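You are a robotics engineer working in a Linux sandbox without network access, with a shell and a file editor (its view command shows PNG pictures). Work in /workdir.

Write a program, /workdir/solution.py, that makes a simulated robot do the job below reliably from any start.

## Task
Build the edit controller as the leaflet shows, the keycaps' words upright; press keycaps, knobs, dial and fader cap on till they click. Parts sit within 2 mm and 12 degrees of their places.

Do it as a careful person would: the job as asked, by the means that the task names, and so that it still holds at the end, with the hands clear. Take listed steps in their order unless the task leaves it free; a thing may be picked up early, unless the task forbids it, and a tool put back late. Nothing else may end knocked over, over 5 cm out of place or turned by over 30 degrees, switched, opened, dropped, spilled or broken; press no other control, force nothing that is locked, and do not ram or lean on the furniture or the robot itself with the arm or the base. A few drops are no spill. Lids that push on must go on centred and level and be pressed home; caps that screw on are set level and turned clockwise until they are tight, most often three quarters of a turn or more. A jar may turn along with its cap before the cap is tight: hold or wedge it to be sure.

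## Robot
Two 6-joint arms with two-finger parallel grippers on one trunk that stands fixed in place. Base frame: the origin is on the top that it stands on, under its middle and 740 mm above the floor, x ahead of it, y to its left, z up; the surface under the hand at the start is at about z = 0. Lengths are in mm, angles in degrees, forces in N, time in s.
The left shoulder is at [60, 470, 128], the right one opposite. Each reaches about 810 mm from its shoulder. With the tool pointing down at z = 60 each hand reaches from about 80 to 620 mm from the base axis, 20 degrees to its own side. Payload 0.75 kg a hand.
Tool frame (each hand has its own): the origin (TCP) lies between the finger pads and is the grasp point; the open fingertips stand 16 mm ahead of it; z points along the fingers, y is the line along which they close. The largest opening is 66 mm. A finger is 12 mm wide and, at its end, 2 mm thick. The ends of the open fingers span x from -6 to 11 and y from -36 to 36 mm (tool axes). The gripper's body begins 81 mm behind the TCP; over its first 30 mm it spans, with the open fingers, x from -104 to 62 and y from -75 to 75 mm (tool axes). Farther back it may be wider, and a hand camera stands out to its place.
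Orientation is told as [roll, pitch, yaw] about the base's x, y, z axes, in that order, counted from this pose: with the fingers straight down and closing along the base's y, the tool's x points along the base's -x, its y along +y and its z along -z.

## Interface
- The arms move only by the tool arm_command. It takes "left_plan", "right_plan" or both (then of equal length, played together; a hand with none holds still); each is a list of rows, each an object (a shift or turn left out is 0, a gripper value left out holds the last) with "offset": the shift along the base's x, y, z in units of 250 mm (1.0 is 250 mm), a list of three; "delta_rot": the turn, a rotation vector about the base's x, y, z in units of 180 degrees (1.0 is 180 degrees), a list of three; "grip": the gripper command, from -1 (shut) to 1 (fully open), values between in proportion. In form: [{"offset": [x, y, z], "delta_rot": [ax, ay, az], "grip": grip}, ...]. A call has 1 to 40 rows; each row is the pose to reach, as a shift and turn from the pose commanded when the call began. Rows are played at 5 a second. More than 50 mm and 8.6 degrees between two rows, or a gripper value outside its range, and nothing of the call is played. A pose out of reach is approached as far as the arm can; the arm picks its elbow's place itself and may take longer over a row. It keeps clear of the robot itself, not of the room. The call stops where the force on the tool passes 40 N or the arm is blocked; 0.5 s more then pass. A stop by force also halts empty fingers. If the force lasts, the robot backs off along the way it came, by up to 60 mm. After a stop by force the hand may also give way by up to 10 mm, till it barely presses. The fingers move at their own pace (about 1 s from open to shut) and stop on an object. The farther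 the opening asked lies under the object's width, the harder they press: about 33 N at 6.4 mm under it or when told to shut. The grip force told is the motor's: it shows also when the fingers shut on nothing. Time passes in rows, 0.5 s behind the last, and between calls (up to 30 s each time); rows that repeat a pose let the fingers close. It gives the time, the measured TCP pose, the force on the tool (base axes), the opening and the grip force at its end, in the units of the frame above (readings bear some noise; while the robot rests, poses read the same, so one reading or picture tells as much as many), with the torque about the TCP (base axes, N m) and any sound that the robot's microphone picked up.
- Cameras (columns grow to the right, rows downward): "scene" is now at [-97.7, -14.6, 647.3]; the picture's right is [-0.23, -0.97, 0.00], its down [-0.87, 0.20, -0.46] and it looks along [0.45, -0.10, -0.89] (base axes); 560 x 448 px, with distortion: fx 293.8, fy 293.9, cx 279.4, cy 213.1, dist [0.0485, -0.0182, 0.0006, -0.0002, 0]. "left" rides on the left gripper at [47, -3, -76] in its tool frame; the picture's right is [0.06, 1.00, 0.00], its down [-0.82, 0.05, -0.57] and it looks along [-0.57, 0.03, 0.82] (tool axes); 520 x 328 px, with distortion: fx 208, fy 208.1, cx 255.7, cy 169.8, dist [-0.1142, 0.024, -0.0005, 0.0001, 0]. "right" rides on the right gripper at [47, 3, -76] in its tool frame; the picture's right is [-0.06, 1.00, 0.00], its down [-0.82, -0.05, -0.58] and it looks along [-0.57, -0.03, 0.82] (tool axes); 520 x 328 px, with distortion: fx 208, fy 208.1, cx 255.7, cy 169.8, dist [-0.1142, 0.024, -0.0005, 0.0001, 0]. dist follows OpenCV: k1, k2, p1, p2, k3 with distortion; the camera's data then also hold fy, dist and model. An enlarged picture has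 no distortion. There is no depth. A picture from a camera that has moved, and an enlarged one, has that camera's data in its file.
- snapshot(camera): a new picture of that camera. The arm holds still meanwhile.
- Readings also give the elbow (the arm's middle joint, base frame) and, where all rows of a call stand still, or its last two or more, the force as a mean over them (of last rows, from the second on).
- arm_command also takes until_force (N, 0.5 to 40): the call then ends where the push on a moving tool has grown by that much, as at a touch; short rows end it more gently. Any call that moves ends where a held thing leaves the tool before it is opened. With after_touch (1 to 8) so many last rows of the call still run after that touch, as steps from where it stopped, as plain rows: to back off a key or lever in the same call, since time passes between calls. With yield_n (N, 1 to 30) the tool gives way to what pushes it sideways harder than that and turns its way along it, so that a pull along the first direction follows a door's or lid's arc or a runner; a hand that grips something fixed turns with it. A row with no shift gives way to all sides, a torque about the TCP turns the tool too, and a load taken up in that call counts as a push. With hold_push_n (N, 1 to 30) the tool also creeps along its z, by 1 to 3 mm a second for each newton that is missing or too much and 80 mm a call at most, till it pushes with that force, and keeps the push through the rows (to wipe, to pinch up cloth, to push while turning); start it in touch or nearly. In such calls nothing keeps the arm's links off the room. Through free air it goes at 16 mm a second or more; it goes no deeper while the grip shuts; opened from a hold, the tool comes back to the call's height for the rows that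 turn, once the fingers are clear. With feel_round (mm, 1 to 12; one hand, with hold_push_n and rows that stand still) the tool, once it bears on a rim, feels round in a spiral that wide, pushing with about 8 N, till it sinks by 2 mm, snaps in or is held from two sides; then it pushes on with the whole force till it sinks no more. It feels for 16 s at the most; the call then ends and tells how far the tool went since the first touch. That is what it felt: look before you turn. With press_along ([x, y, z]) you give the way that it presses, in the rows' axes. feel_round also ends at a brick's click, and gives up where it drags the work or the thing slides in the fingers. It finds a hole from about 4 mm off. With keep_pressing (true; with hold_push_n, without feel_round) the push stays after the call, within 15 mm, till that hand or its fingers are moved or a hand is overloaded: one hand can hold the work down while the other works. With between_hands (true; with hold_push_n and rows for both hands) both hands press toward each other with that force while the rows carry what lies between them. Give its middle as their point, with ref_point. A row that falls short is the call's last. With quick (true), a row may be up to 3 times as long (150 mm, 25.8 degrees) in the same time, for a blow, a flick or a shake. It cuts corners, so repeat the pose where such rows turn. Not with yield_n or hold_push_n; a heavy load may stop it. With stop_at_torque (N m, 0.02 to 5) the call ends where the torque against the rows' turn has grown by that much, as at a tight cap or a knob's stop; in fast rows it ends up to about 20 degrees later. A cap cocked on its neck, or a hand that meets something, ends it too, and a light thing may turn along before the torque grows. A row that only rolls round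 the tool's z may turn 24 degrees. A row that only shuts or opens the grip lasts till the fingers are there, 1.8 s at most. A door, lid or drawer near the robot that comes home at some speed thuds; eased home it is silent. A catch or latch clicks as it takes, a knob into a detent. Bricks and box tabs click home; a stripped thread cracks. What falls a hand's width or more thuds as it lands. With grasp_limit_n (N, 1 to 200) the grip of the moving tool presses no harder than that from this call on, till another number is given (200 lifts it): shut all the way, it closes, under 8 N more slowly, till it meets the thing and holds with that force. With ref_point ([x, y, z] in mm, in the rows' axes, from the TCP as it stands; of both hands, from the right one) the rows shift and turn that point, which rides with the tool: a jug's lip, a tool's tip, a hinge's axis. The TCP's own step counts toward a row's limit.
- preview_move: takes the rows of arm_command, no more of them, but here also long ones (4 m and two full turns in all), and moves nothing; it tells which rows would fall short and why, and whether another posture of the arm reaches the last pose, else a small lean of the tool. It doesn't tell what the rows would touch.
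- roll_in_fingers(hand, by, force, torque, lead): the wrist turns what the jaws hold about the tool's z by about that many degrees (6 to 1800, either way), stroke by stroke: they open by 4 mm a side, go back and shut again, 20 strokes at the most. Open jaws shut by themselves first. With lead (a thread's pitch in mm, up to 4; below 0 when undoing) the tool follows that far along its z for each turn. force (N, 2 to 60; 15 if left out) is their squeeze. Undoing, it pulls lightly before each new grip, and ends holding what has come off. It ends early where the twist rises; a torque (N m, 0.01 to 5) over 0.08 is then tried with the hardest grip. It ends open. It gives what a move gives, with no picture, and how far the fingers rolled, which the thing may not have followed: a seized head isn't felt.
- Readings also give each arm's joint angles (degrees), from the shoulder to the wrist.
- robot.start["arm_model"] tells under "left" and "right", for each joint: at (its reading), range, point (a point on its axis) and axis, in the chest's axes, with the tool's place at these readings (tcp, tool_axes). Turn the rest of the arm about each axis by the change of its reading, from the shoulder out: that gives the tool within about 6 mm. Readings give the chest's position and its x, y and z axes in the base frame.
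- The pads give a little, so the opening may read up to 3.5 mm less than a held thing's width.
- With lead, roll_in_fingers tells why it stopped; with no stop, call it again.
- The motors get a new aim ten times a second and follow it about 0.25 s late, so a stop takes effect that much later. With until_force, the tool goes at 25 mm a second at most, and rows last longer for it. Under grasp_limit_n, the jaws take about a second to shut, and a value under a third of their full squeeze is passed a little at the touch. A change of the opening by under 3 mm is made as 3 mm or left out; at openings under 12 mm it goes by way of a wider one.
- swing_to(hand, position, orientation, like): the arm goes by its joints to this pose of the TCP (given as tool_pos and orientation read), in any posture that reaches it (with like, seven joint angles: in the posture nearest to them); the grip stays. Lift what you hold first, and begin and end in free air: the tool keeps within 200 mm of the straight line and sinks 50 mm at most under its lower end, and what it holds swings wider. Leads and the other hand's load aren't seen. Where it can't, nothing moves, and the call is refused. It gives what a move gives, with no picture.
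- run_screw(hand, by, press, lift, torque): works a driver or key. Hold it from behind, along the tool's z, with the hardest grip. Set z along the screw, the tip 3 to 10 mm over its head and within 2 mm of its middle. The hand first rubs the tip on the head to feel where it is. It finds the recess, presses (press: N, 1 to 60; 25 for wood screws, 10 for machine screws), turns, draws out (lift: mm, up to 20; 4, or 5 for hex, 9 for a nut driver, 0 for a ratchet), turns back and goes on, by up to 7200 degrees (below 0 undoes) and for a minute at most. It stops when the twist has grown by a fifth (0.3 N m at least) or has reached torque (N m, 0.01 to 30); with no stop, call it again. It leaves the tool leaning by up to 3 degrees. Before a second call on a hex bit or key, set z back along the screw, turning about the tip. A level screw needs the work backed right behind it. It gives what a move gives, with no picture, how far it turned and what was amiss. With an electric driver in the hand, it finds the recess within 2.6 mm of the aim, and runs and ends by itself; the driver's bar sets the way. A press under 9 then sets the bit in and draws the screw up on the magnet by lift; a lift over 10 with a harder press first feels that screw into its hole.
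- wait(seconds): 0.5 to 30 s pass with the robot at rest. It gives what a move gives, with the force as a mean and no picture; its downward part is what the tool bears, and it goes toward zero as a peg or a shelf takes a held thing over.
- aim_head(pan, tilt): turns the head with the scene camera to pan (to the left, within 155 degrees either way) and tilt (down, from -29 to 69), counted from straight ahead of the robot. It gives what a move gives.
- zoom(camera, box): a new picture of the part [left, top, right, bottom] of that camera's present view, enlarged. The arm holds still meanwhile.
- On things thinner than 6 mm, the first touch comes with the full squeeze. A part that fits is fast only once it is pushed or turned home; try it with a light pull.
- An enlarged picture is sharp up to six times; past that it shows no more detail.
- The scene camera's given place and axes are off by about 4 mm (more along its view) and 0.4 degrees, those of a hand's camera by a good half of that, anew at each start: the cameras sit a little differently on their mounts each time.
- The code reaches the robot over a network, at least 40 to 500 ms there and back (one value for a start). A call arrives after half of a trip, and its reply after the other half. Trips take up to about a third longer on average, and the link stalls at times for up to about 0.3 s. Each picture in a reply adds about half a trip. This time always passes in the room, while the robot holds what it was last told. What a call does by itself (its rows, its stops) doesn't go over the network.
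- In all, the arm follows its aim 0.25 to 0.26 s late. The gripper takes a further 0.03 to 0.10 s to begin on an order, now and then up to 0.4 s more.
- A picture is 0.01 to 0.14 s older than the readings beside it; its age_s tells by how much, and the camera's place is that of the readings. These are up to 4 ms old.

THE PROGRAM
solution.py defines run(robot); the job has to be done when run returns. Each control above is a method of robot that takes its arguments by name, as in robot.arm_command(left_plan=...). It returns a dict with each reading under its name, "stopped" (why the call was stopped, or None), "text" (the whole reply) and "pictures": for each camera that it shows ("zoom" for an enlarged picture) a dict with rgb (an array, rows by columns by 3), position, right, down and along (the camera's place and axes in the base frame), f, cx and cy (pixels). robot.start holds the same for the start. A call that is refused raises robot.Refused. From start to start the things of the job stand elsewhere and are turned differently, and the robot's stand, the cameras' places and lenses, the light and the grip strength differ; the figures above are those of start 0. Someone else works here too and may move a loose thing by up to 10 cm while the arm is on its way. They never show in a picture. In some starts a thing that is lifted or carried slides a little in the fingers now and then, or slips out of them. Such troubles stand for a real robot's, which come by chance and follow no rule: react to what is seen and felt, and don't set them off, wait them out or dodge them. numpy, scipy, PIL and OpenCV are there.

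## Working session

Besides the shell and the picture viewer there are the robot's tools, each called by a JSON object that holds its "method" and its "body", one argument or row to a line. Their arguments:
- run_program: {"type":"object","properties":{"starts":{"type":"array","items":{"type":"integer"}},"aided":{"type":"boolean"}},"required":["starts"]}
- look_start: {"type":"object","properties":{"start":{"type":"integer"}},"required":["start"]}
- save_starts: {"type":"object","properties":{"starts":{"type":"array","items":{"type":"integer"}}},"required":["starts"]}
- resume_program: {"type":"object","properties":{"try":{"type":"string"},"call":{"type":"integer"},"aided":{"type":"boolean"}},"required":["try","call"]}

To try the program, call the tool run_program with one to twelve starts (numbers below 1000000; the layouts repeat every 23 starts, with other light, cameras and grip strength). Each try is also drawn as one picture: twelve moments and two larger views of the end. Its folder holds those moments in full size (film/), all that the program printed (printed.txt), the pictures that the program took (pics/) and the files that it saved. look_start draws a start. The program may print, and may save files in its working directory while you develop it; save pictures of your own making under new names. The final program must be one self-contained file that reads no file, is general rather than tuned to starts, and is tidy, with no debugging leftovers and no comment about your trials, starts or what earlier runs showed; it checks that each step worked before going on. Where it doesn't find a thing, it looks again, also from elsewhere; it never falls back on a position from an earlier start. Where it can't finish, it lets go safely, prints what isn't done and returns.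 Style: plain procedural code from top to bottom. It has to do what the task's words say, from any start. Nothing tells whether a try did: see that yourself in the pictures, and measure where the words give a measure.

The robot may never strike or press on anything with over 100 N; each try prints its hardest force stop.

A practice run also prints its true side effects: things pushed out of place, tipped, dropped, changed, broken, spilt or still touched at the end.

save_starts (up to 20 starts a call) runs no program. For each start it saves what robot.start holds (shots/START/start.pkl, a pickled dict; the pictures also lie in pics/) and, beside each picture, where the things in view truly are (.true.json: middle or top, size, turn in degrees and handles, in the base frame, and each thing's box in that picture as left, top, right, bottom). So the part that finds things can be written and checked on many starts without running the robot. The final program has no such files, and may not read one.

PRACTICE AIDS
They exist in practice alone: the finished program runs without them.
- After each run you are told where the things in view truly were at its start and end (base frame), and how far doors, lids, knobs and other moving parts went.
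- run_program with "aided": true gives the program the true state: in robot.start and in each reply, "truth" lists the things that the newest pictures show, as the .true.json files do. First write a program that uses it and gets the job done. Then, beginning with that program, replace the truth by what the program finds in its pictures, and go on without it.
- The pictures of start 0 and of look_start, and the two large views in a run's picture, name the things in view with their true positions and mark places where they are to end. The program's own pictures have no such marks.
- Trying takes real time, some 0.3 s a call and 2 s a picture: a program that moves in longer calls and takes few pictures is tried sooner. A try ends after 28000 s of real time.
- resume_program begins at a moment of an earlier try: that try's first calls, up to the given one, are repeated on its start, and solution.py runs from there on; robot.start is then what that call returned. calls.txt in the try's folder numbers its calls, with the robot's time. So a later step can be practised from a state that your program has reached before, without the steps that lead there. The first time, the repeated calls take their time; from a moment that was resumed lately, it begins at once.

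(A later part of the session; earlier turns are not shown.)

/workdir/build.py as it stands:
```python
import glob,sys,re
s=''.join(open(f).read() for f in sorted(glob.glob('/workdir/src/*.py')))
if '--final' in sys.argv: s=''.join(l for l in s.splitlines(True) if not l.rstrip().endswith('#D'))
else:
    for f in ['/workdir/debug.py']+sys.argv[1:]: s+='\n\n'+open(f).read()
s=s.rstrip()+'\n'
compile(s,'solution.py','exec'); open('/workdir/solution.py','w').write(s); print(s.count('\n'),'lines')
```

```bash
cd /workdir && cp solution.py /tmp/solution_debug.py && python3 build.py --final && cp solution.py /tmp/solution_final.py && cp /tmp/solution_debug.py solution.py && wc -l /tmp/solution_final.py && sed -n 1,420p /tmp/solution_final.py
```

```text
1624 lines
1624 /tmp/solution_final.py
"""Builds the edit controller: switches, keycaps, fader cap, knobs, shuttle ring and jog dial, in the leaflet's order.

Lengths are in mm and angles in degrees. A pose is a 4 x 4 matrix. A part's frame has its origin in the middle of its
underside and z up; the case's frame has its origin in the middle of its top, x to the right and y to the back.
"""
import itertools

import cv2
import numpy as np
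from scipy.optimize import least_squares
from scipy.spatial import ConvexHull
from scipy.spatial.transform import Rotation

cv2.setNumThreads(1)
norm = np.linalg.norm
inv = np.linalg.inv
UP = np.array([0.0, 0.0, 1.0])


class Record:
    """Named values; unlike a dict, one record equals no other."""

    def __init__(self, **values):
        self.__dict__.update(values)


# ---------------------------------------------------------------- poses

def rx(angle):
    c, s = np.cos(np.radians(angle)), np.sin(np.radians(angle))
    return np.array([[1, 0, 0], [0, c, -s], [0, s, c]])


def ry(angle):
    c, s = np.cos(np.radians(angle)), np.sin(np.radians(angle))
    return np.array([[c, 0, s], [0, 1, 0], [-s, 0, c]])


def rz(angle):
    c, s = np.cos(np.radians(angle)), np.sin(np.radians(angle))
    return np.array([[c, -s, 0], [s, c, 0], [0, 0, 1]])


def turn(vector):
    return cv2.Rodrigues(np.radians(np.asarray(vector, float)))[0]


def turn_vector(matrix):
    return Rotation.from_matrix(matrix[:3, :3]).as_rotvec(degrees=True)


def frame(rotation=None, position=(0, 0, 0)):
    pose = np.eye(4)
    if rotation is not None:
        pose[:3, :3] = rotation
    pose[:3, 3] = position
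    return pose


def shift(x, y, z):
    return frame(None, (x, y, z))


def moved(pose, vector):
    return shift(*vector) @ pose


def apply(pose, points):
    return np.asarray(points, float) @ pose[:3, :3].T + pose[:3, 3]


def twist(change):
    """The pose for a small shift (first three numbers) and turn (last three)."""
    return frame(turn(change[3:]), change[:3])


def untwist(pose):
    return np.r_[pose[:3, 3], turn_vector(pose)]


def unit(vector):
    return np.asarray(vector, float) / max(norm(vector), 1e-9)


def angle_between(a, b):
    return np.degrees(np.arccos(np.clip(unit(a) @ unit(b), -1, 1)))


def turn_onto(a, b):
    """The smallest rotation that takes direction a to direction b."""
    axis = np.cross(a, b)
    if norm(axis) < 1e-6:
        axis = np.cross(a, [0.3, 0.5, 0.8])
    return turn(unit(axis) * angle_between(a, b))


# ---------------------------------------------------------------- shapes
# A shape is a list of convex pieces, each of one material. A flat piece is a mark that shows from one side only.

def piece(material, points):
    points = np.array(points, float)
    planes = np.unique(ConvexHull(points).equations.round(5), axis=0)
    middle = (points.min(0) + points.max(0)) / 2
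    return dict(material=material, points=points, planes=planes, middle=middle, radius=norm(points - middle, axis=1).max())


def mark(material, points, side=1):
    return dict(material=material, points=np.array(points, float), side=side)


def oblong(width, depth, z, x=0.0, y=0.0):
    return [(x + i * width / 2, y + j * depth / 2, z) for i, j in ((1, 1), (-1, 1), (-1, -1), (1, -1))]


def circle(diameter, z, x=0.0, y=0.0, corners=32):
    angles = np.arange(corners) * 2 * np.pi / corners
    return [(x + diameter / 2 * np.cos(a), y + diameter / 2 * np.sin(a), z) for a in angles]


def square_piece(material, *levels):
    return piece(material, [p for width, z in levels for p in oblong(width, width, z)])


def round_piece(material, *levels, x=0.0, y=0.0):
    return piece(material, [p for diameter, z in levels for p in circle(diameter, z, x, y)])


def rounded_block(material, width, depth, height, radius):
    steps = np.radians([0, 30, 60, 90])
    corner = np.unique(np.round([(np.cos(a) * np.cos(b), np.sin(a) * np.cos(b), np.sin(b)) for a in steps for b in steps], 6), axis=0)
    corner = corner * radius + np.array([width, depth, height]) / 2 - radius
    return piece(material, np.vstack([corner * signs for signs in itertools.product((1, -1), repeat=3)]) + (0, 0, height / 2))


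def prism(width, depth, low, high, x=0.0, y=0.0):
    """A plain solid to keep clear of, as ten planes. Without a depth it is round."""
    c, s = np.cos(np.arange(8) * np.pi / 4), np.sin(np.arange(8) * np.pi / 4)
    reach = np.abs(c) * width / 2 + np.abs(s) * depth / 2 if depth else width / 2
    return np.vstack([np.c_[c, s, 0 * c, -reach - c * x - s * y], (0, 0, 1, -high), (0, 0, -1, low)])


def placed(shape, pose):
    """A shape's pieces in another frame; marks stay level."""
    return [piece(one["material"], apply(pose, one["points"])) if "planes" in one else dict(one, points=apply(pose, one["points"])) for one in shape]


# ---------------------------------------------------------------- the controller and its parts

# Hue range and least vividness of the coloured materials.
HUES = dict(red=(-14, 10, 0.45), orange=(17, 33, 0.55), yellow=(44, 64, 0.5), green=(112, 145, 0.33), blue=(205, 230, 0.36),
            purple=(255, 295, 0.25), brown=(8, 26, 0.38), gold=(32, 58, 0.48))

BOARD_HEIGHT, BOARD_SIZE = 15.0, (200, 720)
BOARD = [mark("any", oblong(*BOARD_SIZE, 0)), piece("any", oblong(*BOARD_SIZE, -0.2) + oblong(*BOARD_SIZE, -BOARD_HEIGHT))]
CASE_HEIGHT = 27.5
SOCKETS = [(x, y) for y in (26, -26) for x in (-100, -64, -28)]
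RING_WALL = 8.8
LEVER, SHAFTS, HUB = (18, 8), [(64, 44), (108, 44)], (85.1, -22)

CASE = ([piece("any", rounded_block("any", 260, 136, 24.2, 3.9)["points"] - (0, 0, 24.2)), mark("dark", oblong(3.15, 84, 0, LEVER[0])),
         round_piece("dark", (38.4, 0), (38.4, 3.7), (34.8, 5.5), x=HUB[0], y=HUB[1]), round_piece(None, (6, 5.5), (6, 15.6), x=HUB[0], y=HUB[1]),
         piece(None, oblong(12, 6, 0, *LEVER) + oblong(12, 6, 2, *LEVER)), piece(None, oblong(8, 3, 0, *LEVER) + oblong(8, 3, 10.5, *LEVER))]
        + [mark("dark", oblong(16.25, 16.25, 0, x, y)) for x, y in SOCKETS]
        + [mark("dark", oblong(7.5, 0.8, 0, LEVER[0] + x, y)) for x in (-5.25, 5.25) for y in range(-36, 37, 12)]
        + [round_piece("any", (5.2, 0), (5.2, 1.4), x=x, y=y) for x in (-122, 122) for y in (-60, 60)]
        + [round_piece("any", (6, 2), (6, 10.6), (3.5, 11.9), x=x, y=y) for x, y in SHAFTS]
        + [round_piece(None, (12, 0), (12, 2), x=x, y=y) for x, y in SHAFTS])

SWITCH = [square_piece("dark", (13.7, 0), (16, 1.8), (16, 8)), square_piece("light", (18, 8), (18, 15.5)), square_piece("light", (18, 15.5), (15.3, 17)),
          square_piece("brown", (9, 17), (9, 18.6)), square_piece("brown", (6, 18.6), (6, 24)), square_piece("brown", (6, 24), (3.5, 26))]
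FADER = [rounded_block("purple", 24, 14, 16, 2.5), mark("light", oblong(20.3, 1.5, 16))]
KNOB = [round_piece("gold", (20.5, 0), (20.5, 16.2), (18.9, 17)), mark("any", circle(18.9, 17))]
RING = [round_piece("dark", (57.6, 0), (57.6, 10.6), (55.4, 11.6)), mark("any", circle(40, 11.6)), mark("any", circle(40, 0), -1)]
DIAL = [round_piece("any", (36, 0), (36, 19), (34.3, 20)), mark("any", circle(34.3, 20)), mark("dark", circle(24, 20)),
        mark("light", circle(21.8, 20))]

CASE_SOLID = np.array([prism(260, 136, -24, 0), prism(38.4, 0, 0, 5.5, *HUB), prism(6, 0, 0, 15.6, *HUB), prism(8, 3, 0, 10.5, *LEVER)]
                      + [prism(6, 0, 0, 12, *place) for place in SHAFTS])


def new_kind(name, shape, colour, count, sides, grip, word=None):
    """sides is the number of turns about z that look alike (0 for all); grip is the height at which the fingers pinch it."""
    points = np.vstack([one["points"] for one in shape])
    size = points.max(0) - points.min(0)
    solid = [prism(18, 18, 0, 17), prism(7, 7, 17, 26)] if shape is SWITCH else [prism(size[0], size[1] if sides else 0, 0, size[2])]
    corners = points[::max(len(points) // 16, 1)]
    skin = np.unique(np.vstack([points] + [(corners[:, None] * share + corners * (1 - share)).reshape(-1, 3) for share in (0.3, 0.5)]), axis=0)
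    return Record(name=name, shape=shape, colour=colour, count=count, sides=sides, grip=grip * UP, word=word, points=points, skin=skin, size=size,
                  middle=size * UP / 2, solid=np.array(solid))


KEYS = [new_kind(word + " keycap", [rounded_block(colour, 24, 24, 14, 2.6)], colour, 1, 4, 7, word)
        for word, colour in (("IN", "green"), ("MARK", "yellow"), ("OUT", "red"), ("BACK", "blue"), ("STOP", "light"), ("PLAY", "orange"))]
SWITCHES = new_kind("switch", SWITCH, "brown", 6, 4, 13)
FADER_CAP = new_kind("fader cap", FADER, "purple", 1, 2, 8)
KNOBS = new_kind("knob", KNOB, "gold", 2, 0, 8.5)
SHUTTLE_RING = new_kind("shuttle ring", RING, "dark", 1, 0, 9)
JOG_DIAL = new_kind("jog dial", DIAL, "light", 1, 0, 13)
KINDS = [SWITCHES] + KEYS + [FADER_CAP, KNOBS, SHUTTLE_RING, JOG_DIAL]


def new_step(kind, place, height, entry):
    """A part with its seat on the case; entry is the height at which it first meets what it goes on."""
    return Record(kind=kind, seat=shift(*place, height), depth=entry - height, clicks=kind not in (SWITCHES, SHUTTLE_RING))


STEPS = ([new_step(SWITCHES, place, -8, 0) for place in SOCKETS] + [new_step(key, place, 11.7, 18) for key, place in zip(KEYS, SOCKETS)]
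         + [new_step(FADER_CAP, LEVER, 1.5, 10.5)] + [new_step(KNOBS, place, 2, 12) for place in SHAFTS]
         + [new_step(SHUTTLE_RING, HUB, 0, 5.5), new_step(JOG_DIAL, HUB, 5.7, 15.6)])


# ---------------------------------------------------------------- fitting shapes to pictures

def as_view(picture, camera=None, white=(1, 1, 1)):
    """A picture without distortion, with its colours balanced and its camera's pose."""
    if camera is None:
        camera = frame(np.array([picture["right"], picture["down"], picture["along"]]).T, picture["position"])
        camera[:3, :3] = Rotation.from_matrix(camera[:3, :3]).as_matrix()
    rgb = np.minimum(cv2.GaussianBlur(np.asarray(picture["rgb"], np.float32), (0, 0), 0.7) / np.float32(white), np.float32(255 / max(white)))
    return dict(rgb=rgb, camera=camera, f=picture["f"], centre=np.array([picture["cx"], picture["cy"]]) - 0.5, blockers=[])


def project(view, points):
    local = (np.asarray(points, float) - view["camera"][:3, 3]) @ view["camera"][:3, :3]
    return view["centre"] + view["f"] * local[..., :2] / np.maximum(local[..., 2:], 5)


def ray(view, pixels):
    flat = (np.asarray(pixels, float) - view["centre"]) / view["f"]
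    return np.concatenate([flat, np.ones_like(flat[..., :1])], -1) @ view["camera"][:3, :3].T


def on_level(view, pixels, z):
    """Where the rays through these pixels meet the level plane at height z."""
    rays, eye = ray(view, pixels), view["camera"][:3, 3]
    return eye + rays * (z - eye[2]) / rays[..., 2:]


def inside(view, pixels, margin=3):
    rows, columns = view["rgb"].shape[:2]
    return ((pixels >= margin) & (pixels < (columns - margin, rows - margin))).all(-1)


def sample(image, pixels):
    pixels = np.asarray(pixels, np.float32)
    return cv2.remap(image, pixels[..., 0], pixels[..., 1], cv2.INTER_LINEAR, borderMode=cv2.BORDER_REPLICATE)


def ramp(value, low, high):
    return np.clip((value - low) / (high - low), 0, 1)


def likeness(rgb, material):
    """How much each colour looks like the material, from 0 to 1."""
    hsv = cv2.cvtColor(np.ascontiguousarray(rgb, np.float32).reshape(1, -1, 3), cv2.COLOR_RGB2HSV).reshape(rgb.shape)
    first, last, palest = HUES[material]
    off = np.abs((hsv[..., 0] - (first + last) / 2 + 180) % 360 - 180) - (last - first) / 2
    vivid = hsv[..., 1] * hsv[..., 2] / (np.minimum(hsv[..., 2], 130) + 10)
    like = ramp(off, 5, 0) * ramp(vivid, palest - 0.08, palest + 0.08) * ramp(hsv[..., 2], 18, 34)
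    return np.maximum(like, 0.8 * ramp(rgb[..., 1], 215, 235)) if material == "gold" else like


def covered(points, eye, pieces, margin=-0.05):
    """Which points lie behind one of the pieces, seen from the eye."""
    hit = np.zeros(len(points), bool)
    rays = points - eye
    length = norm(rays, axis=1)
    for one in pieces:
        if "planes" not in one:
            continue
        aim = one["middle"] - eye
        near = np.flatnonzero(aim @ aim - (rays @ aim / length) ** 2 < (one["radius"] + abs(margin)) ** 2)
        if len(near):
            clear = one["planes"][:, :3] @ eye + one["planes"][:, 3] - margin
            rate = rays[near] @ one["planes"][:, :3].T
            cross = -clear / np.where(np.abs(rate) < 1e-9, 1e-9, rate)
            enter = np.where(rate < 0, cross, 0).max(1)
            hit[near] |= enter < np.where(rate >= 0, cross, 1).min(1).clip(max=1)
    return hit


def outline(view, shape, pose, blockers=(), spacing=4.0):
    """Points along the shape's visible contours: their places on the shape, outward normals in the picture, materials."""
    eye = apply(inv(pose), view["camera"][:3, 3])
    places, normals, materials = [np.zeros((0, 3))], [np.zeros((0, 2))], []
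    for one in shape:
        if one["material"] is None or ("side" in one and one["side"] * unit(eye - one["points"][0])[2] < 0.25):
            continue
        world = apply(pose, one["points"])
        if ((world - view["camera"][:3, 3]) @ view["camera"][:3, 2]).min() < 25:
            continue
        pixels = project(view, world)
        order = cv2.convexHull(pixels.astype(np.float32), returnPoints=False).ravel()
        following = np.roll(order, -1)
        sides = pixels[following] - pixels[order]
        lengths = norm(sides, axis=1) + 1e-9
        ends = np.cumsum(lengths)
        count = max(int(ends[-1] / spacing), 6)
        along = (np.arange(count) + 0.5) * ends[-1] / count
        k = np.searchsorted(ends, along)
        share = 1 - (ends[k] - along) / lengths[k]
        points = one["points"][order[k]] * (1 - share[:, None]) + one["points"][following[k]] * share[:, None]
        keep = ~covered(points, eye, [other for other in shape if other is not one])
        if len(one["points"]) <= 12:
            keep &= np.minimum(share, 1 - share) * lengths[k] > 1.5
        places.append(points[keep])
        normals.append((sides[k, ::-1] * (1, -1) / lengths[k, None])[keep])
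        materials += [one["material"]] * keep.sum()
    places, normals, materials = np.vstack(places), np.vstack(normals), np.array(materials, str)
    world = apply(pose, places)
    keep = inside(view, project(view, world))
    for other, other_pose in blockers:
        back = inv(other_pose)
        keep &= ~covered(apply(back, world), apply(back, view["camera"][:3, 3]), other, 1.0)
    return places[keep], normals[keep], materials[keep]


def edge_strength(inner, outer, material):
    """How well the step between two colours suits the border of the material, from 0 to 1."""
    level = (inner + outer).mean(-1) / 2 + 25
    step = norm(inner - outer, axis=-1) / level
    strength = step / (step + 0.15)
    if material in HUES:
        return strength
    brighter = (inner - outer).sum(-1) > 0
    if material == "dark":
        return strength * (~brighter | (inner.max(-1) < 80))
    return strength * np.where(brighter, 1, 0.6) if material == "light" else strength


def edge_profiles(view, pixels, normals, materials, reach):
    """Along each normal: the strength of the edges that are there, and their exact offsets in pixels."""
    offsets = np.arange(-reach - 3, reach + 4)
    lines = pixels[:, None] + offsets[:, None] * normals[:, None]
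    across = normals[:, None, ::-1] * (1, -1)
    colours = sum(sample(view["rgb"], lines + k * across) for k in (-1.2, 0, 1.2)) / 3
    slope = norm(colours[:, 4:-2] - colours[:, 2:-4], axis=-1)
    before = norm(colours[:, 3:-3] - colours[:, 1:-5], axis=-1)
    after = norm(colours[:, 5:-1] - colours[:, 3:-3], axis=-1)
    exact = offsets[3:-3] + np.clip((after - before) / (2 * np.maximum(2 * slope - before - after, 1e-3)), -0.6, 0.6)
    strength = np.zeros_like(slope)
    for material in set(materials):
        rows = materials == material
        strength[rows] = edge_strength(colours[rows, 2:-4], colours[rows, 4:-2], material)
        if material in HUES:
            like = likeness(colours[rows], material)
            strength[rows] *= 0.2 + 0.8 * np.clip(like[:, :-6] - like[:, 6:], 0, 1)
    return strength * (slope >= before) * (slope > after), exact


def pixel_motion(view, pose, places, normals):
    """How far each contour point moves along its normal for a twist of the pose."""
    local = apply(inv(view["camera"]) @ pose, places)
    rate = np.c_[normals, -(normals * local[:, :2]).sum(1) / local[:, 2]] * view["f"] / local[:, 2:]
    rate = rate @ view["camera"][:3, :3].T @ pose[:3, :3]
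    return np.c_[rate, np.radians(np.cross(places, rate))]


def best_shift(view, pixels, normals, materials, reach, stride=1):
    """The shift in the picture that lays the contour points best on edges, and the mean edge strength there."""
    steps = np.arange(-reach, reach + 1, stride)
    grid = np.stack(np.meshgrid(steps, steps), -1).reshape(-1, 2)
    total = np.zeros(len(grid))
    for material in set(materials):
        rows = materials == material
        spots, half = pixels[rows, None] + grid, normals[rows, None] * max(1.2, stride)
        inner, outer = sample(view["rgb"], spots - half), sample(view["rgb"], spots + half)
        strength = edge_strength(inner, outer, material)
        if material in HUES:
            strength *= 0.2 + 0.8 * np.clip(likeness(inner, material) - likeness(outer, material), 0, 1)
        total += strength.sum(0)
    total *= 1 - 0.05 * norm(grid, axis=1) ** 2 / reach ** 2
    return grid[total.argmax()], total.max() / len(pixels)


def fit(view, shape, guess, doubt, blockers=(), search=0.0, widths=(4, 2.5, 1.5, 1, 0.7), spacing=4.0):
    """Refines a pose by the edges in a picture.

    doubt is the guess's covariance for twists, or its six standard deviations; search is how far off it may be in mm.
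    Returns the pose, the share of the contours that was found, and the covariance.
    """
    trust = inv(np.diag(np.square(doubt)) if np.ndim(doubt) == 1 else doubt)
    pose, score, information = guess, 0.0, trust
    for width in ([0] if search else []) + list(widths):
        places, normals, materials = outline(view, shape, pose, blockers, spacing * (1 if width else 1.7))
        if len(places) < 10:
            return guess, 0.0, inv(trust)
        pixels = project(view, apply(pose, places))
        motion = pixel_motion(view, pose, places, normals)
        so_far = untwist(inv(guess) @ pose)
        if not width:
            distance = norm(apply(pose, places).mean(0) - view["camera"][:3, 3])
            reach = max(int(search * view["f"] / distance), 2)
            stride = reach // 14 + 1
            offset = best_shift(view, pixels, normals, materials, reach, stride)[0]
            if stride > 2:
                offset = offset + best_shift(view, pixels + offset, normals, materials, stride)[0]
            sideways = apply(pose, places).mean(0) - view["camera"][:3, 3]
            pose = moved(pose, view["camera"][:3, :2] @ offset * (sideways @ view["camera"][:3, 2]) / view["f"])
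            continue
        strength, exact = edge_profiles(view, pixels, normals, materials, int(2.5 * width + 2))
        change = np.zeros(6)
        for _ in range(4):
            miss = exact - (motion @ change)[:, None]
            votes = strength ** 2 * np.exp(-0.5 * (miss / width) ** 2)
            chosen = np.arange(len(votes)), votes.argmax(1)
            weight = votes[chosen] / (votes.sum(1) + 0.08) / (0.3 + 0.5 * width ** 2)
            information = trust + motion.T @ (motion * weight[:, None])
            change = np.linalg.solve(information, motion.T @ (weight * exact[chosen]) - trust @ so_far)
        pose = pose @ twist(change)
        score = float((ramp(strength, 0.1, 0.45) * np.exp(-0.5 * (miss / max(width, 1)) ** 2)).max(1).mean())
    return pose, score, inv(information)


# ---------------------------------------------------------------- the arms
# Joints: waist, shoulder, elbow, forearm roll, wrist pitch, tool roll.

SHOULDERS = dict(left=np.array([60.0, 470.0, 128.1]), right=np.array([60.0, -470.0, 128.1]))
LOWEST, HIGHEST = np.array([-120, -95, 25, -150, 18, -168]), np.array([120, 66, 165, 150, 122, 168])
PARKED = np.array([0.0, -25, 110, 0, 95, 0])
```

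```bash
sed -n 420,800p /tmp/solution_final.py
```

```text
PARKED = np.array([0.0, -25, 110, 0, 95, 0])
DOWN = np.diag([-1.0, 1, -1])
# How the joints lag: by their weight, by their friction, outward and sideways on the way down (mm), and under a torque (N m a degree).
SAG = np.array([0, 1.0, 0.5, 0, 0, 0])
PLAY = np.array([0.22, 0.6, 0.3, 0.2, 0.2, 0.35])
DRIFT = np.array([1.5, 0.6, 0])
STIFFNESS = np.array([3, 4, 3, 1, 1.5, 1])
PINCH = np.array([4.0, 0, 14])
# What is unknown about an arm: its joints' zeros, its camera's mount, and its base in the scene camera's frame.
ARM_DOUBT = np.array([0.8, 0.8, 0.8, 2.5, 2, 2.5, 1.4, 1.4, 1.4, 0.3, 0.3, 0.3, 6, 6, 4, 0.25, 0.25, 0.4])


def chain(hand, joints):
    """The tool's pose, and a point on each joint's axis with that axis."""
    waist = rz(joints[0])
    upper = waist @ ry(joints[1])
    elbow = SHOULDERS[hand] + upper @ (59.55, 0, 300)
    lower = upper @ ry(joints[2] - 90)
    wrist = elbow + 300 * lower[:, 0]
    bent = lower @ rx(joints[3]) @ ry(joints[4])
    axes = bent @ rx(joints[5]) @ ry(90)
    return (frame(axes, wrist + 199.7 * axes[:, 2]), np.array([SHOULDERS[hand]] * 2 + [elbow] + [wrist] * 3),
            np.array([UP, waist[:, 1], waist[:, 1], lower[:, 0], bent[:, 1], bent[:, 0]]))


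def solve(hand, pose):
    """The joint angles for a tool pose; beyond the arm's reach they are those of the stretched arm."""
    wrist = pose[:3, 3] - 199.7 * pose[:3, 2] - SHOULDERS[hand]
    span, upper, kink = norm(wrist), np.hypot(59.55, 300), np.arctan2(59.55, 300)
    waist = np.arctan2(wrist[1], wrist[0])
    shoulder = np.arctan2(norm(wrist[:2]), wrist[2]) - kink - np.arccos(np.clip((upper ** 2 + span ** 2 - 9e4) / (2 * upper * span), -1, 1))
    elbow = np.pi + kink - np.arccos(np.clip((upper ** 2 + 9e4 - span ** 2) / (600 * upper), -1, 1))
    rest = (rz(np.degrees(waist)) @ ry(np.degrees(shoulder + elbow) - 90)).T @ pose[:3, :3] @ ry(-90)
    return np.degrees([waist, shoulder, elbow, np.arctan2(rest[1, 0], -rest[2, 0]), np.arccos(np.clip(rest[0, 0], -1, 1)),
                       np.arctan2(rest[0, 1], rest[0, 2])])


def new_arm(robot, hand):
    side = 1 if hand == "left" else -1
    axes = Rotation.from_matrix(np.array([[0.06 * side, 1, 0], [-0.82, 0.05 * side, -0.572], [-0.572, 0.033 * side, 0.82]]).T).as_matrix()
    arm = Record(robot=robot, hand=hand, mount=frame(axes @ rx(-0.27), (47.2, -3 * side, -76.3)), errors=np.zeros(18), white=np.ones(3),
                 held=None, hold=None, width=0.0, adrift=True, parked=False, clicks=0)
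    take_readings(arm, robot.start)
    arm.aim = arm.joints - SAG
    arm.camera_to_tool = inv(as_view(robot.start["pictures"][hand])["camera"]) @ chain(hand, arm.joints)[0]
    return arm


def take_readings(arm, reply):
    roll, pitch, yaw = reply[arm.hand + "_orientation"]
    arm.joints = solve(arm.hand, frame(rz(yaw) @ ry(pitch) @ rx(roll) @ DOWN, reply[arm.hand + "_tool_pos"]))
    arm.gap = reply[arm.hand + "_finger_gap"]
    arm.force = np.array(reply[arm.hand + "_contact_force"])
    listen(arm, reply)


def listen(arm, reply):
    arm.clicks += any(word in str(reply.get("heard")) for word in ("snap", "click"))


def tool_pose(arm, joints=None, errors=None):
    errors = arm.errors if errors is None else errors
    return twist(errors[12:]) @ chain(arm.hand, (arm.joints if joints is None else joints) + errors[:6])[0]


def camera_pose(arm, joints=None, errors=None):
    errors = arm.errors if errors is None else errors
    return tool_pose(arm, joints, errors) @ arm.mount @ twist(errors[6:12])


def joints_for(arm, pose):
    return solve(arm.hand, inv(twist(arm.errors[12:])) @ pose) - arm.errors[:6]


def in_reach(joints):
    return bool(((joints > LOWEST) & (joints < HIGHEST)).all())


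def leg(arm, start, end, stride):
    """Joint aims from start to end that take the tool along a straight line."""
    ends = [chain(arm.hand, joints)[0][:3, 3] for joints in (start, end)]
    count = int(norm(ends[1] - ends[0]) / stride) + 1
    while True:
        shares = np.arange(count + 1) / count
        poses = [frame(chain(arm.hand, start + (end - start) * share)[0][:3, :3], ends[0] + (ends[1] - ends[0]) * share) for share in shares]
        largest = max(norm(turn_vector(inv(a) @ b)) for a, b in zip(poses, poses[1:]))
        if largest < 8.3:
            return [solve(arm.hand, pose) for pose in poses[1:-1]] + [end]
        count = max(count + 1, int(count * largest / 8.3))


def command(arm, aims, gap=None, stride=45.0):
    """Plays joint aims as rows of at most this stride. Tells whether they ran to their end."""
    aims = [aim for start, end in zip([arm.aim] + aims, aims) for aim in leg(arm, start, end, stride)]
    arm.parked = False
    for first in range(0, len(aims), 20):
        start, rows = chain(arm.hand, arm.aim)[0], []
        for aim in aims[first:first + 20]:
            pose = chain(arm.hand, aim)[0]
            rows.append(dict(offset=((pose[:3, 3] - start[:3, 3]) / 250).tolist(), delta_rot=(turn_vector(pose @ inv(start)) / 180).tolist()))
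            if gap is not None:
                rows[-1]["grip"] = float(np.clip(gap / 33 - 1, -1, 1))
        try:
            reply = arm.robot.arm_command(**{arm.hand + "_plan": rows})
        except arm.robot.Refused:
            arm.adrift = True
            return False
        take_readings(arm, reply)
        short = "out of reach" in reply["text"]
        arm.adrift = arm.adrift or short
        if reply["stopped"] or (short and np.abs(arm.joints - SAG - aim).max() > 3):
            arm.aim, arm.adrift = arm.joints, True
            return False
        arm.aim = aim
    return True


def go(arm, poses, stride=40.0, gap=None):
    """Moves the tool through these poses. Tells whether it got to the last."""
    aims, before = [], arm.joints
    for pose in poses:
        joints = joints_for(arm, pose)
        aims.append(joints - SAG + PLAY * np.clip((joints - before) / 0.4, -1, 1))
        before = joints
    there = command(arm, aims, gap, stride) and np.abs(arm.joints - joints).max() < 3
    arm.adrift = arm.adrift or not there
    return there


def overhead(arm, pose):
    """An upright tool pose that is clear of everything on the table, above this one or as near to that as the arm reaches."""
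    inward = unit((SHOULDERS[arm.hand] - pose[:3, 3]) * (1, 1, 0))
    for nearer in range(0, 200, 10):
        via = frame(turn_onto(pose[:3, 2], -UP) @ pose[:3, :3], pose[:3, 3] + max(125 - pose[2, 3], 0) * UP + nearer * inward)
        joints = joints_for(arm, via)
        if joints[2] > LOWEST[2] + 5:
            break
    return tool_pose(arm, np.clip(joints, LOWEST, HIGHEST))


def rise(arm):
    """Lifts the hand clear. After a stop the arm's own aim is not known, so it is given anew."""
    here = tool_pose(arm)
    if here[2, 3] < 110 or arm.adrift:
        go(arm, [moved(here, (0, 0, 15)), overhead(arm, here)] if here[2, 3] < 110 else [here])
    if arm.adrift:
        pose = chain(arm.hand, arm.aim)[0]
        orientation = Rotation.from_matrix(pose[:3, :3] @ DOWN).as_euler("xyz", degrees=True)
        try:
            take_readings(arm, arm.robot.swing_to(hand=arm.hand, position=pose[:3, 3].tolist(), orientation=orientation.tolist()))
            arm.adrift = False
        except arm.robot.Refused:
            arm.aim = arm.joints - SAG


def park(arm):
    if not arm.parked:
        rise(arm)
        arm.parked = go(arm, [tool_pose(arm, PARKED)], 45)


def travel(cell, arm, pose, gap=None):
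    """Takes the tool to a pose near the table, from above, with the other arm out of the way."""
    for other in cell.arms:
        if other is not arm:
            park(other)
    if arm.adrift:
        rise(arm)
    here = tool_pose(arm)
    if norm((pose - here)[:2, 3]) < 15 and norm(turn_vector(inv(here) @ pose)) < 15:
        return go(arm, [pose], 15, gap)
    return go(arm, [overhead(arm, here), overhead(arm, pose), pose], 40, gap)


def close_in(arm, pose):
    """Takes the tool the last bit to a pose, making up for the friction in its joints. Returns what it still lacks."""
    stopped = not go(arm, [moved(pose, -9 * pose[:3, 2]), moved(pose, 1.5 * UP)], 7)
    for attempt in range(4):
        miss = apply(pose, PINCH) - apply(tool_pose(arm), PINCH)
        if stopped or attempt == 3 or norm(miss / (2, 2, 1.3)) < 1:
            return miss
        stopped = not command(arm, [arm.aim + np.clip(joints_for(arm, pose) - arm.joints, -0.7, 0.7)], None, 10)


def pushing(arm, joints, force):
    """The joint aim with which the arm stands at these angles and pushes with a force."""
    tool, places, axes = chain(arm.hand, joints + arm.errors[:6])
    return joints - SAG + np.cross(axes, apply(tool, PINCH) - places) @ force / 1000 / STIFFNESS


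def bear(arm, up, force):
    """Pushes down with this force from where the tool is."""
    return command(arm, [(arm.aim + 3 * pushing(arm, arm.joints, -force * up)) / 4] + [pushing(arm, arm.joints, -force * up)] * 2, None, 15)


def lower(arm, pose, up, sink):
    """Lowers the tool to a pose and, with a light push, this far beyond. The joints come in from the same side each time, so a miss repeats."""
    pose = moved(pose, -rz(joints_for(arm, pose)[0]) @ DRIFT)
    course = [(22, 0, 1), (22, 0, 0.5), (20, 0, 0.2)] + [(height, 0, 0) for height in (17, 14, 11, 8, 6, 4, 2, 0)]
    course += [(-sink * share, sink * push, 0) for share, push in ((0.35, 0), (0.7, 0.1), (1, 0.3), (1, 0.55), (1, 0.8))]
    return command(arm, [pushing(arm, joints_for(arm, moved(pose, height * up)), -force * up) + (0.2 - back) * np.array([1, 0, 0, 1, 0, 1.5])
                         for height, force, back in course], None, 15)


def fingers(gap):
    """The fingers as a shape that hides things, in the tool's frame."""
    wedge = [(-1, 0, 16), (9.2, 0, 16), (-1, 1.5, 16), (9.2, 1.5, 16), (-22, 4, -42), (22, 4, -42), (-22, 24, -42), (22, 24, -42)]
    root = [(x, y, z) for x, z in ((-22, -42), (22, -41), (28, -46), (32, -70), (-32, -70)) for y in (4, 45)]
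    return [piece(None, (np.array(points) + (0, gap / 2, 0)) * (1, side, 1)) for points in (wedge, root) for side in (1, -1)]


def look(arm, point=None, times=1.5):
    """An enlarged view from the hand's camera, around a point in the room or else of the middle. The arm may have settled since its last reading."""
    given = arm.robot.start["pictures"][arm.hand]
    size = np.array(given["rgb"].shape[1::-1])
    middle = size / 2
    if point is not None:
        middle = project(dict(camera=camera_pose(arm), f=given["f"], centre=np.array([given["cx"], given["cy"]])), point)
    half = size / times / 2
    middle = np.clip(middle, half, size - half)
    reply = arm.robot.zoom(camera=arm.hand, box=np.r_[middle - half, middle + half].round().astype(int).tolist())
    listen(arm, reply)
    view = as_view(reply["pictures"]["zoom"], None, arm.white)
    arm.joints = solve(arm.hand, view["camera"] @ arm.camera_to_tool)
    view.update(camera=camera_pose(arm), blockers=[(fingers(arm.gap), tool_pose(arm))])
    return view


# ---------------------------------------------------------------- calibrating an arm on the case

def fit_errors(arm, sightings, case):
    """The arm's errors that explain best where its camera saw the case."""
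    def misses(scaled):
        errors = scaled[:18] * ARM_DOUBT
        back = inv(case @ twist(scaled[18:] * (0.3, 0.3, 0.7, 0.3, 0.2, 0.1)))
        parts = [weights @ untwist(back @ camera_pose(arm, joints, errors) @ seen) for joints, seen, weights in sightings]
        return np.concatenate(parts + [scaled])

    result = least_squares(misses, np.r_[arm.errors / ARM_DOUBT, np.zeros(6)], max_nfev=6)
    return result.x[:18] * ARM_DOUBT, np.abs(result.fun[:-24]).reshape(-1, 6).max(1)


def viewpoint(arm, target, yaw, lean, distance):
    """A tool pose from which the hand's camera sees the target just above the fingers, or None."""
    outward = unit((target - SHOULDERS[arm.hand]) * (1, 1, 0))
    axes = rz(np.degrees(np.arctan2(outward[1], outward[0]))) @ ry(lean[0]) @ rx(lean[1]) @ rz(yaw) @ DOWN
    for nearer in range(0, 90, 15):
        pose = frame(axes, target - outward * nearer - axes @ (arm.mount[:3, 3] + distance * unit((-0.2, 0, 1))))
        joints = joints_for(arm, pose)
        if in_reach(joints) and joints[2] > 40:
            return pose
    return None


def calibrate(cell, arm, turned):
    """Looks at the case from several sides. Tells whether enough of the views agree on the arm's errors."""
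    case, sightings = cell.case, []
    arm.errors, arm.white = np.zeros(18), np.ones(3)
    for other in cell.arms:
        park(other)
    for yaw, lean, distance in ((0, (-10, 0), 250), (-50, (-25, 15), 220), (-110, (-5, 0), 210), (-60, (8, -18), 230), (10, (-25, -20), 200),
                                (60, (5, 15), 220), (115, (-15, 0), 230), (50, (0, 0), 200)):
        pose = viewpoint(arm, case[:3, 3], yaw + turned, lean, distance)
        if pose is None:
            continue
        go(arm, [pose], gap=66)
        view = look(arm, case[:3, 3], 1.2)
        guesses = [(case @ frame(rz(angle)), 30) for angle in (-4, 0, 4)] * (len(sightings) < 3) + [(case, 14), (case, 4)]
        found, score, spread = max((fit(view, CASE, guess, [10, 10, 10, 3, 3, 3], view["blockers"], search, (8, 5, 3, 2, 1.5, 1, 0.7, 0.7), 3)
                                    for guess, search in guesses), key=lambda r: r[1])
        if score > 0.7:
            weights = inv(np.linalg.cholesky(9 * spread + np.diag([0.4, 0.4, 0.4, 0.15, 0.15, 0.15]) ** 2))
            sightings.append((arm.joints, inv(view["camera"]) @ found, weights))
            arm.errors, misses = fit_errors(arm, sightings, case)
            arm.white = arm.white * case_colour(view, found) ** (1 / len(sightings))
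    while len(sightings) > 5 and misses.max() > 3.5:
        del sightings[misses.argmax()]
        arm.errors, misses = fit_errors(arm, sightings, case)
    return len(sightings) >= 5 and misses.max() < 5


# ---------------------------------------------------------------- the view from the head

def wide_picture(robot):
    """One sharp picture of the work area, put together from enlarged tiles."""
    whole = robot.snapshot(camera="scene")["pictures"]["scene"]
    corners = project(as_view(whole), [(x, y, 0) for x in (40, 460) for y in (-450, 390)])
    low, high = corners.min(0).clip(0), np.minimum(corners.max(0), whole["rgb"].shape[1::-1])
    size = (high[0] - low[0]) / 3.85 * np.array([1, 0.8])
    rows = int(np.ceil((high[1] - low[1]) / size[1] / 0.96))
    tiles = [robot.zoom(camera="scene", box=np.r_[x, y, x + size[0], y + size[1]].round().astype(int).tolist())["pictures"]["zoom"]
             for y in np.linspace(low[1], high[1] - size[1], rows) for x in np.linspace(low[0], high[0] - size[0], 4)]
    return stitched(tiles)


def stitched(tiles):
    f = np.mean([tile["f"] for tile in tiles])
    origins = np.array([(-tile["cx"] / tile["f"] * f, -tile["cy"] / tile["f"] * f) for tile in tiles])
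    low = origins.min(0)
    size = tuple((origins.max(0) - low + tiles[0]["rgb"].shape[1::-1]).astype(int).tolist())
    total, weight = 0, 1e-6
    for tile, origin in zip(tiles, origins):
        scale = f / tile["f"]
        warp = np.c_[np.eye(2) * scale, origin - low + (scale - 1) / 2]
        share = cv2.warpAffine(np.pad(np.ones(np.array(tile["rgb"].shape[:2]) - 4, np.float32), 2), warp, size)[..., None]
        total = total + share * cv2.warpAffine(np.float32(tile["rgb"]), warp, size, flags=cv2.INTER_CUBIC)
        weight = weight + share
    return dict(tiles[0], rgb=(total / weight).clip(0, 255), f=f, cx=-low[0], cy=-low[1])


def from_above(view, z, step):
    """The picture as a map of the level at height z, and the place of each of its pixels."""
    places = np.stack(np.meshgrid(np.arange(-30, 560, step), np.arange(-560, 490, step), [z], indexing="ij"), -1)[:, :, 0].astype(float)
    return sample(cv2.GaussianBlur(view["rgb"], (0, 0), step * 0.7), project(view, places)), places


def best_matches(image, places, draw, size, yaws, count):
    """The level poses at which a drawing matches the map best. draw gives its brightness at (x, y)."""
    steps = (np.arange(size) - size // 2) * (places[1, 0, 0] - places[0, 0, 0])
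    grid = np.stack(np.meshgrid(steps, steps, [0], indexing="ij"), -1)[:, :, 0]
    image, found = cv2.copyMakeBorder(np.float32(image), *[size // 2] * 4, cv2.BORDER_REPLICATE), []
    for yaw in yaws:
        local = grid @ rz(yaw)
        drawing = cv2.GaussianBlur(np.float32(draw(local[..., 0], local[..., 1])), (0, 0), 0.8)
        match = cv2.matchTemplate(image, drawing, cv2.TM_CCORR)
        row, column = np.unravel_index(match.argmax(), match.shape)
        found.append((match.max(), frame(rz(yaw), places[row, column])))
    return [pose for _, pose in sorted(found, key=lambda one: -one[0])[:count]]


def rim(x, y, width, depth, band):
    """Plus one just inside an oblong's border and minus one just outside."""
    beyond = np.maximum(np.abs(x) - width / 2, np.abs(y) - depth / 2)
    drawing = -np.clip(beyond / 3, -1, 1) * (np.abs(beyond) < band)
    return drawing - drawing.sum() / np.abs(drawing).sum() * np.abs(drawing)


def find_board(view, case):
    """The board's pose and how well it fits."""
    rgb, places = from_above(view, BOARD_HEIGHT, 4)
    green = ((2 * rgb[..., 1] - rgb[..., 0] - rgb[..., 2]) / (rgb.sum(-1) + 30)).clip(0, 0.12)
    guess, = best_matches(-green, places, lambda x, y: rim(x, y, *BOARD_SIZE, 24), 201, np.arange(-30, 31, 1.0), 1)
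    blockers, results = [(CASE[:1], case)], []
    for x, z in itertools.product((-4, 0, 4, 8), (-8, 0, 8)):
        start = moved(guess, (x, 0, 0) + z * unit(view["camera"][:3, 3] - guess[:3, 3]))
        level = fit(view, BOARD, start, [8, 8, 8, 0.002, 0.002, 1], blockers, 0, (10, 6, 4, 3), 14)[0]
        results.append(fit(view, BOARD, level, [8, 8, 8, 0.3, 0.3, 1], blockers, 0, (3, 2, 1.5, 1, 1), 14)[:2])
    return max(results, key=lambda r: r[1])


def case_drawing(x, y):
    holes = sum((np.abs(x - u) < 8) & (np.abs(y - v) < 8) for u, v in SOCKETS) + (np.hypot(x - HUB[0], y - HUB[1]) < 19)
    top = (np.abs(x) < 125) & (np.abs(y) < 63)
    return rim(x, y, 260, 136, 12) - 0.6 * (holes - top * holes.sum() / top.sum())


def find_case(view, mounted, last=None):
    """The case's pose and how well it fits. mounted are the shapes on it, with their poses in its frame."""
    def refine(guess, search):
        blockers = [(shape, guess @ pose) for shape, pose in mounted]
        return fit(view, CASE, guess, [8, 8, 3, 3, 3, 2], blockers, search, (8, 5, 3, 2, 1.5, 1, 0.7, 0.7))[:2]

    results = [] if last is None else [refine(last, 8)]
    if not results or results[0][1] < 0.75:
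        rgb, places = from_above(view, BOARD_HEIGHT + CASE_HEIGHT, 3)
        guesses = best_matches(np.log(rgb.min(-1) + 40), places, case_drawing, 111, np.arange(0, 360, 3.0), 4)
        results += [refine(guess @ frame(rz(flip)), 8) for guess in guesses for flip in (0, 180)]
    return max(results, key=lambda r: r[1])


def case_colour(view, case):
    """The colour cast of a view, taken from the grey top of the case."""
    spots = project(view, apply(case, [(x, y, 0) for x in range(-110, 111, 20) for y in (-55, 0, 50)]))
    colour = np.median(sample(view["rgb"], spots[None, inside(view, spots)])[0], axis=0)
    return colour / colour.mean()


# ---------------------------------------------------------------- finding the parts

BODY_SPOTS = np.array(list(itertools.product((-0.4, -0.15, 0.15, 0.4), repeat=3)))
```

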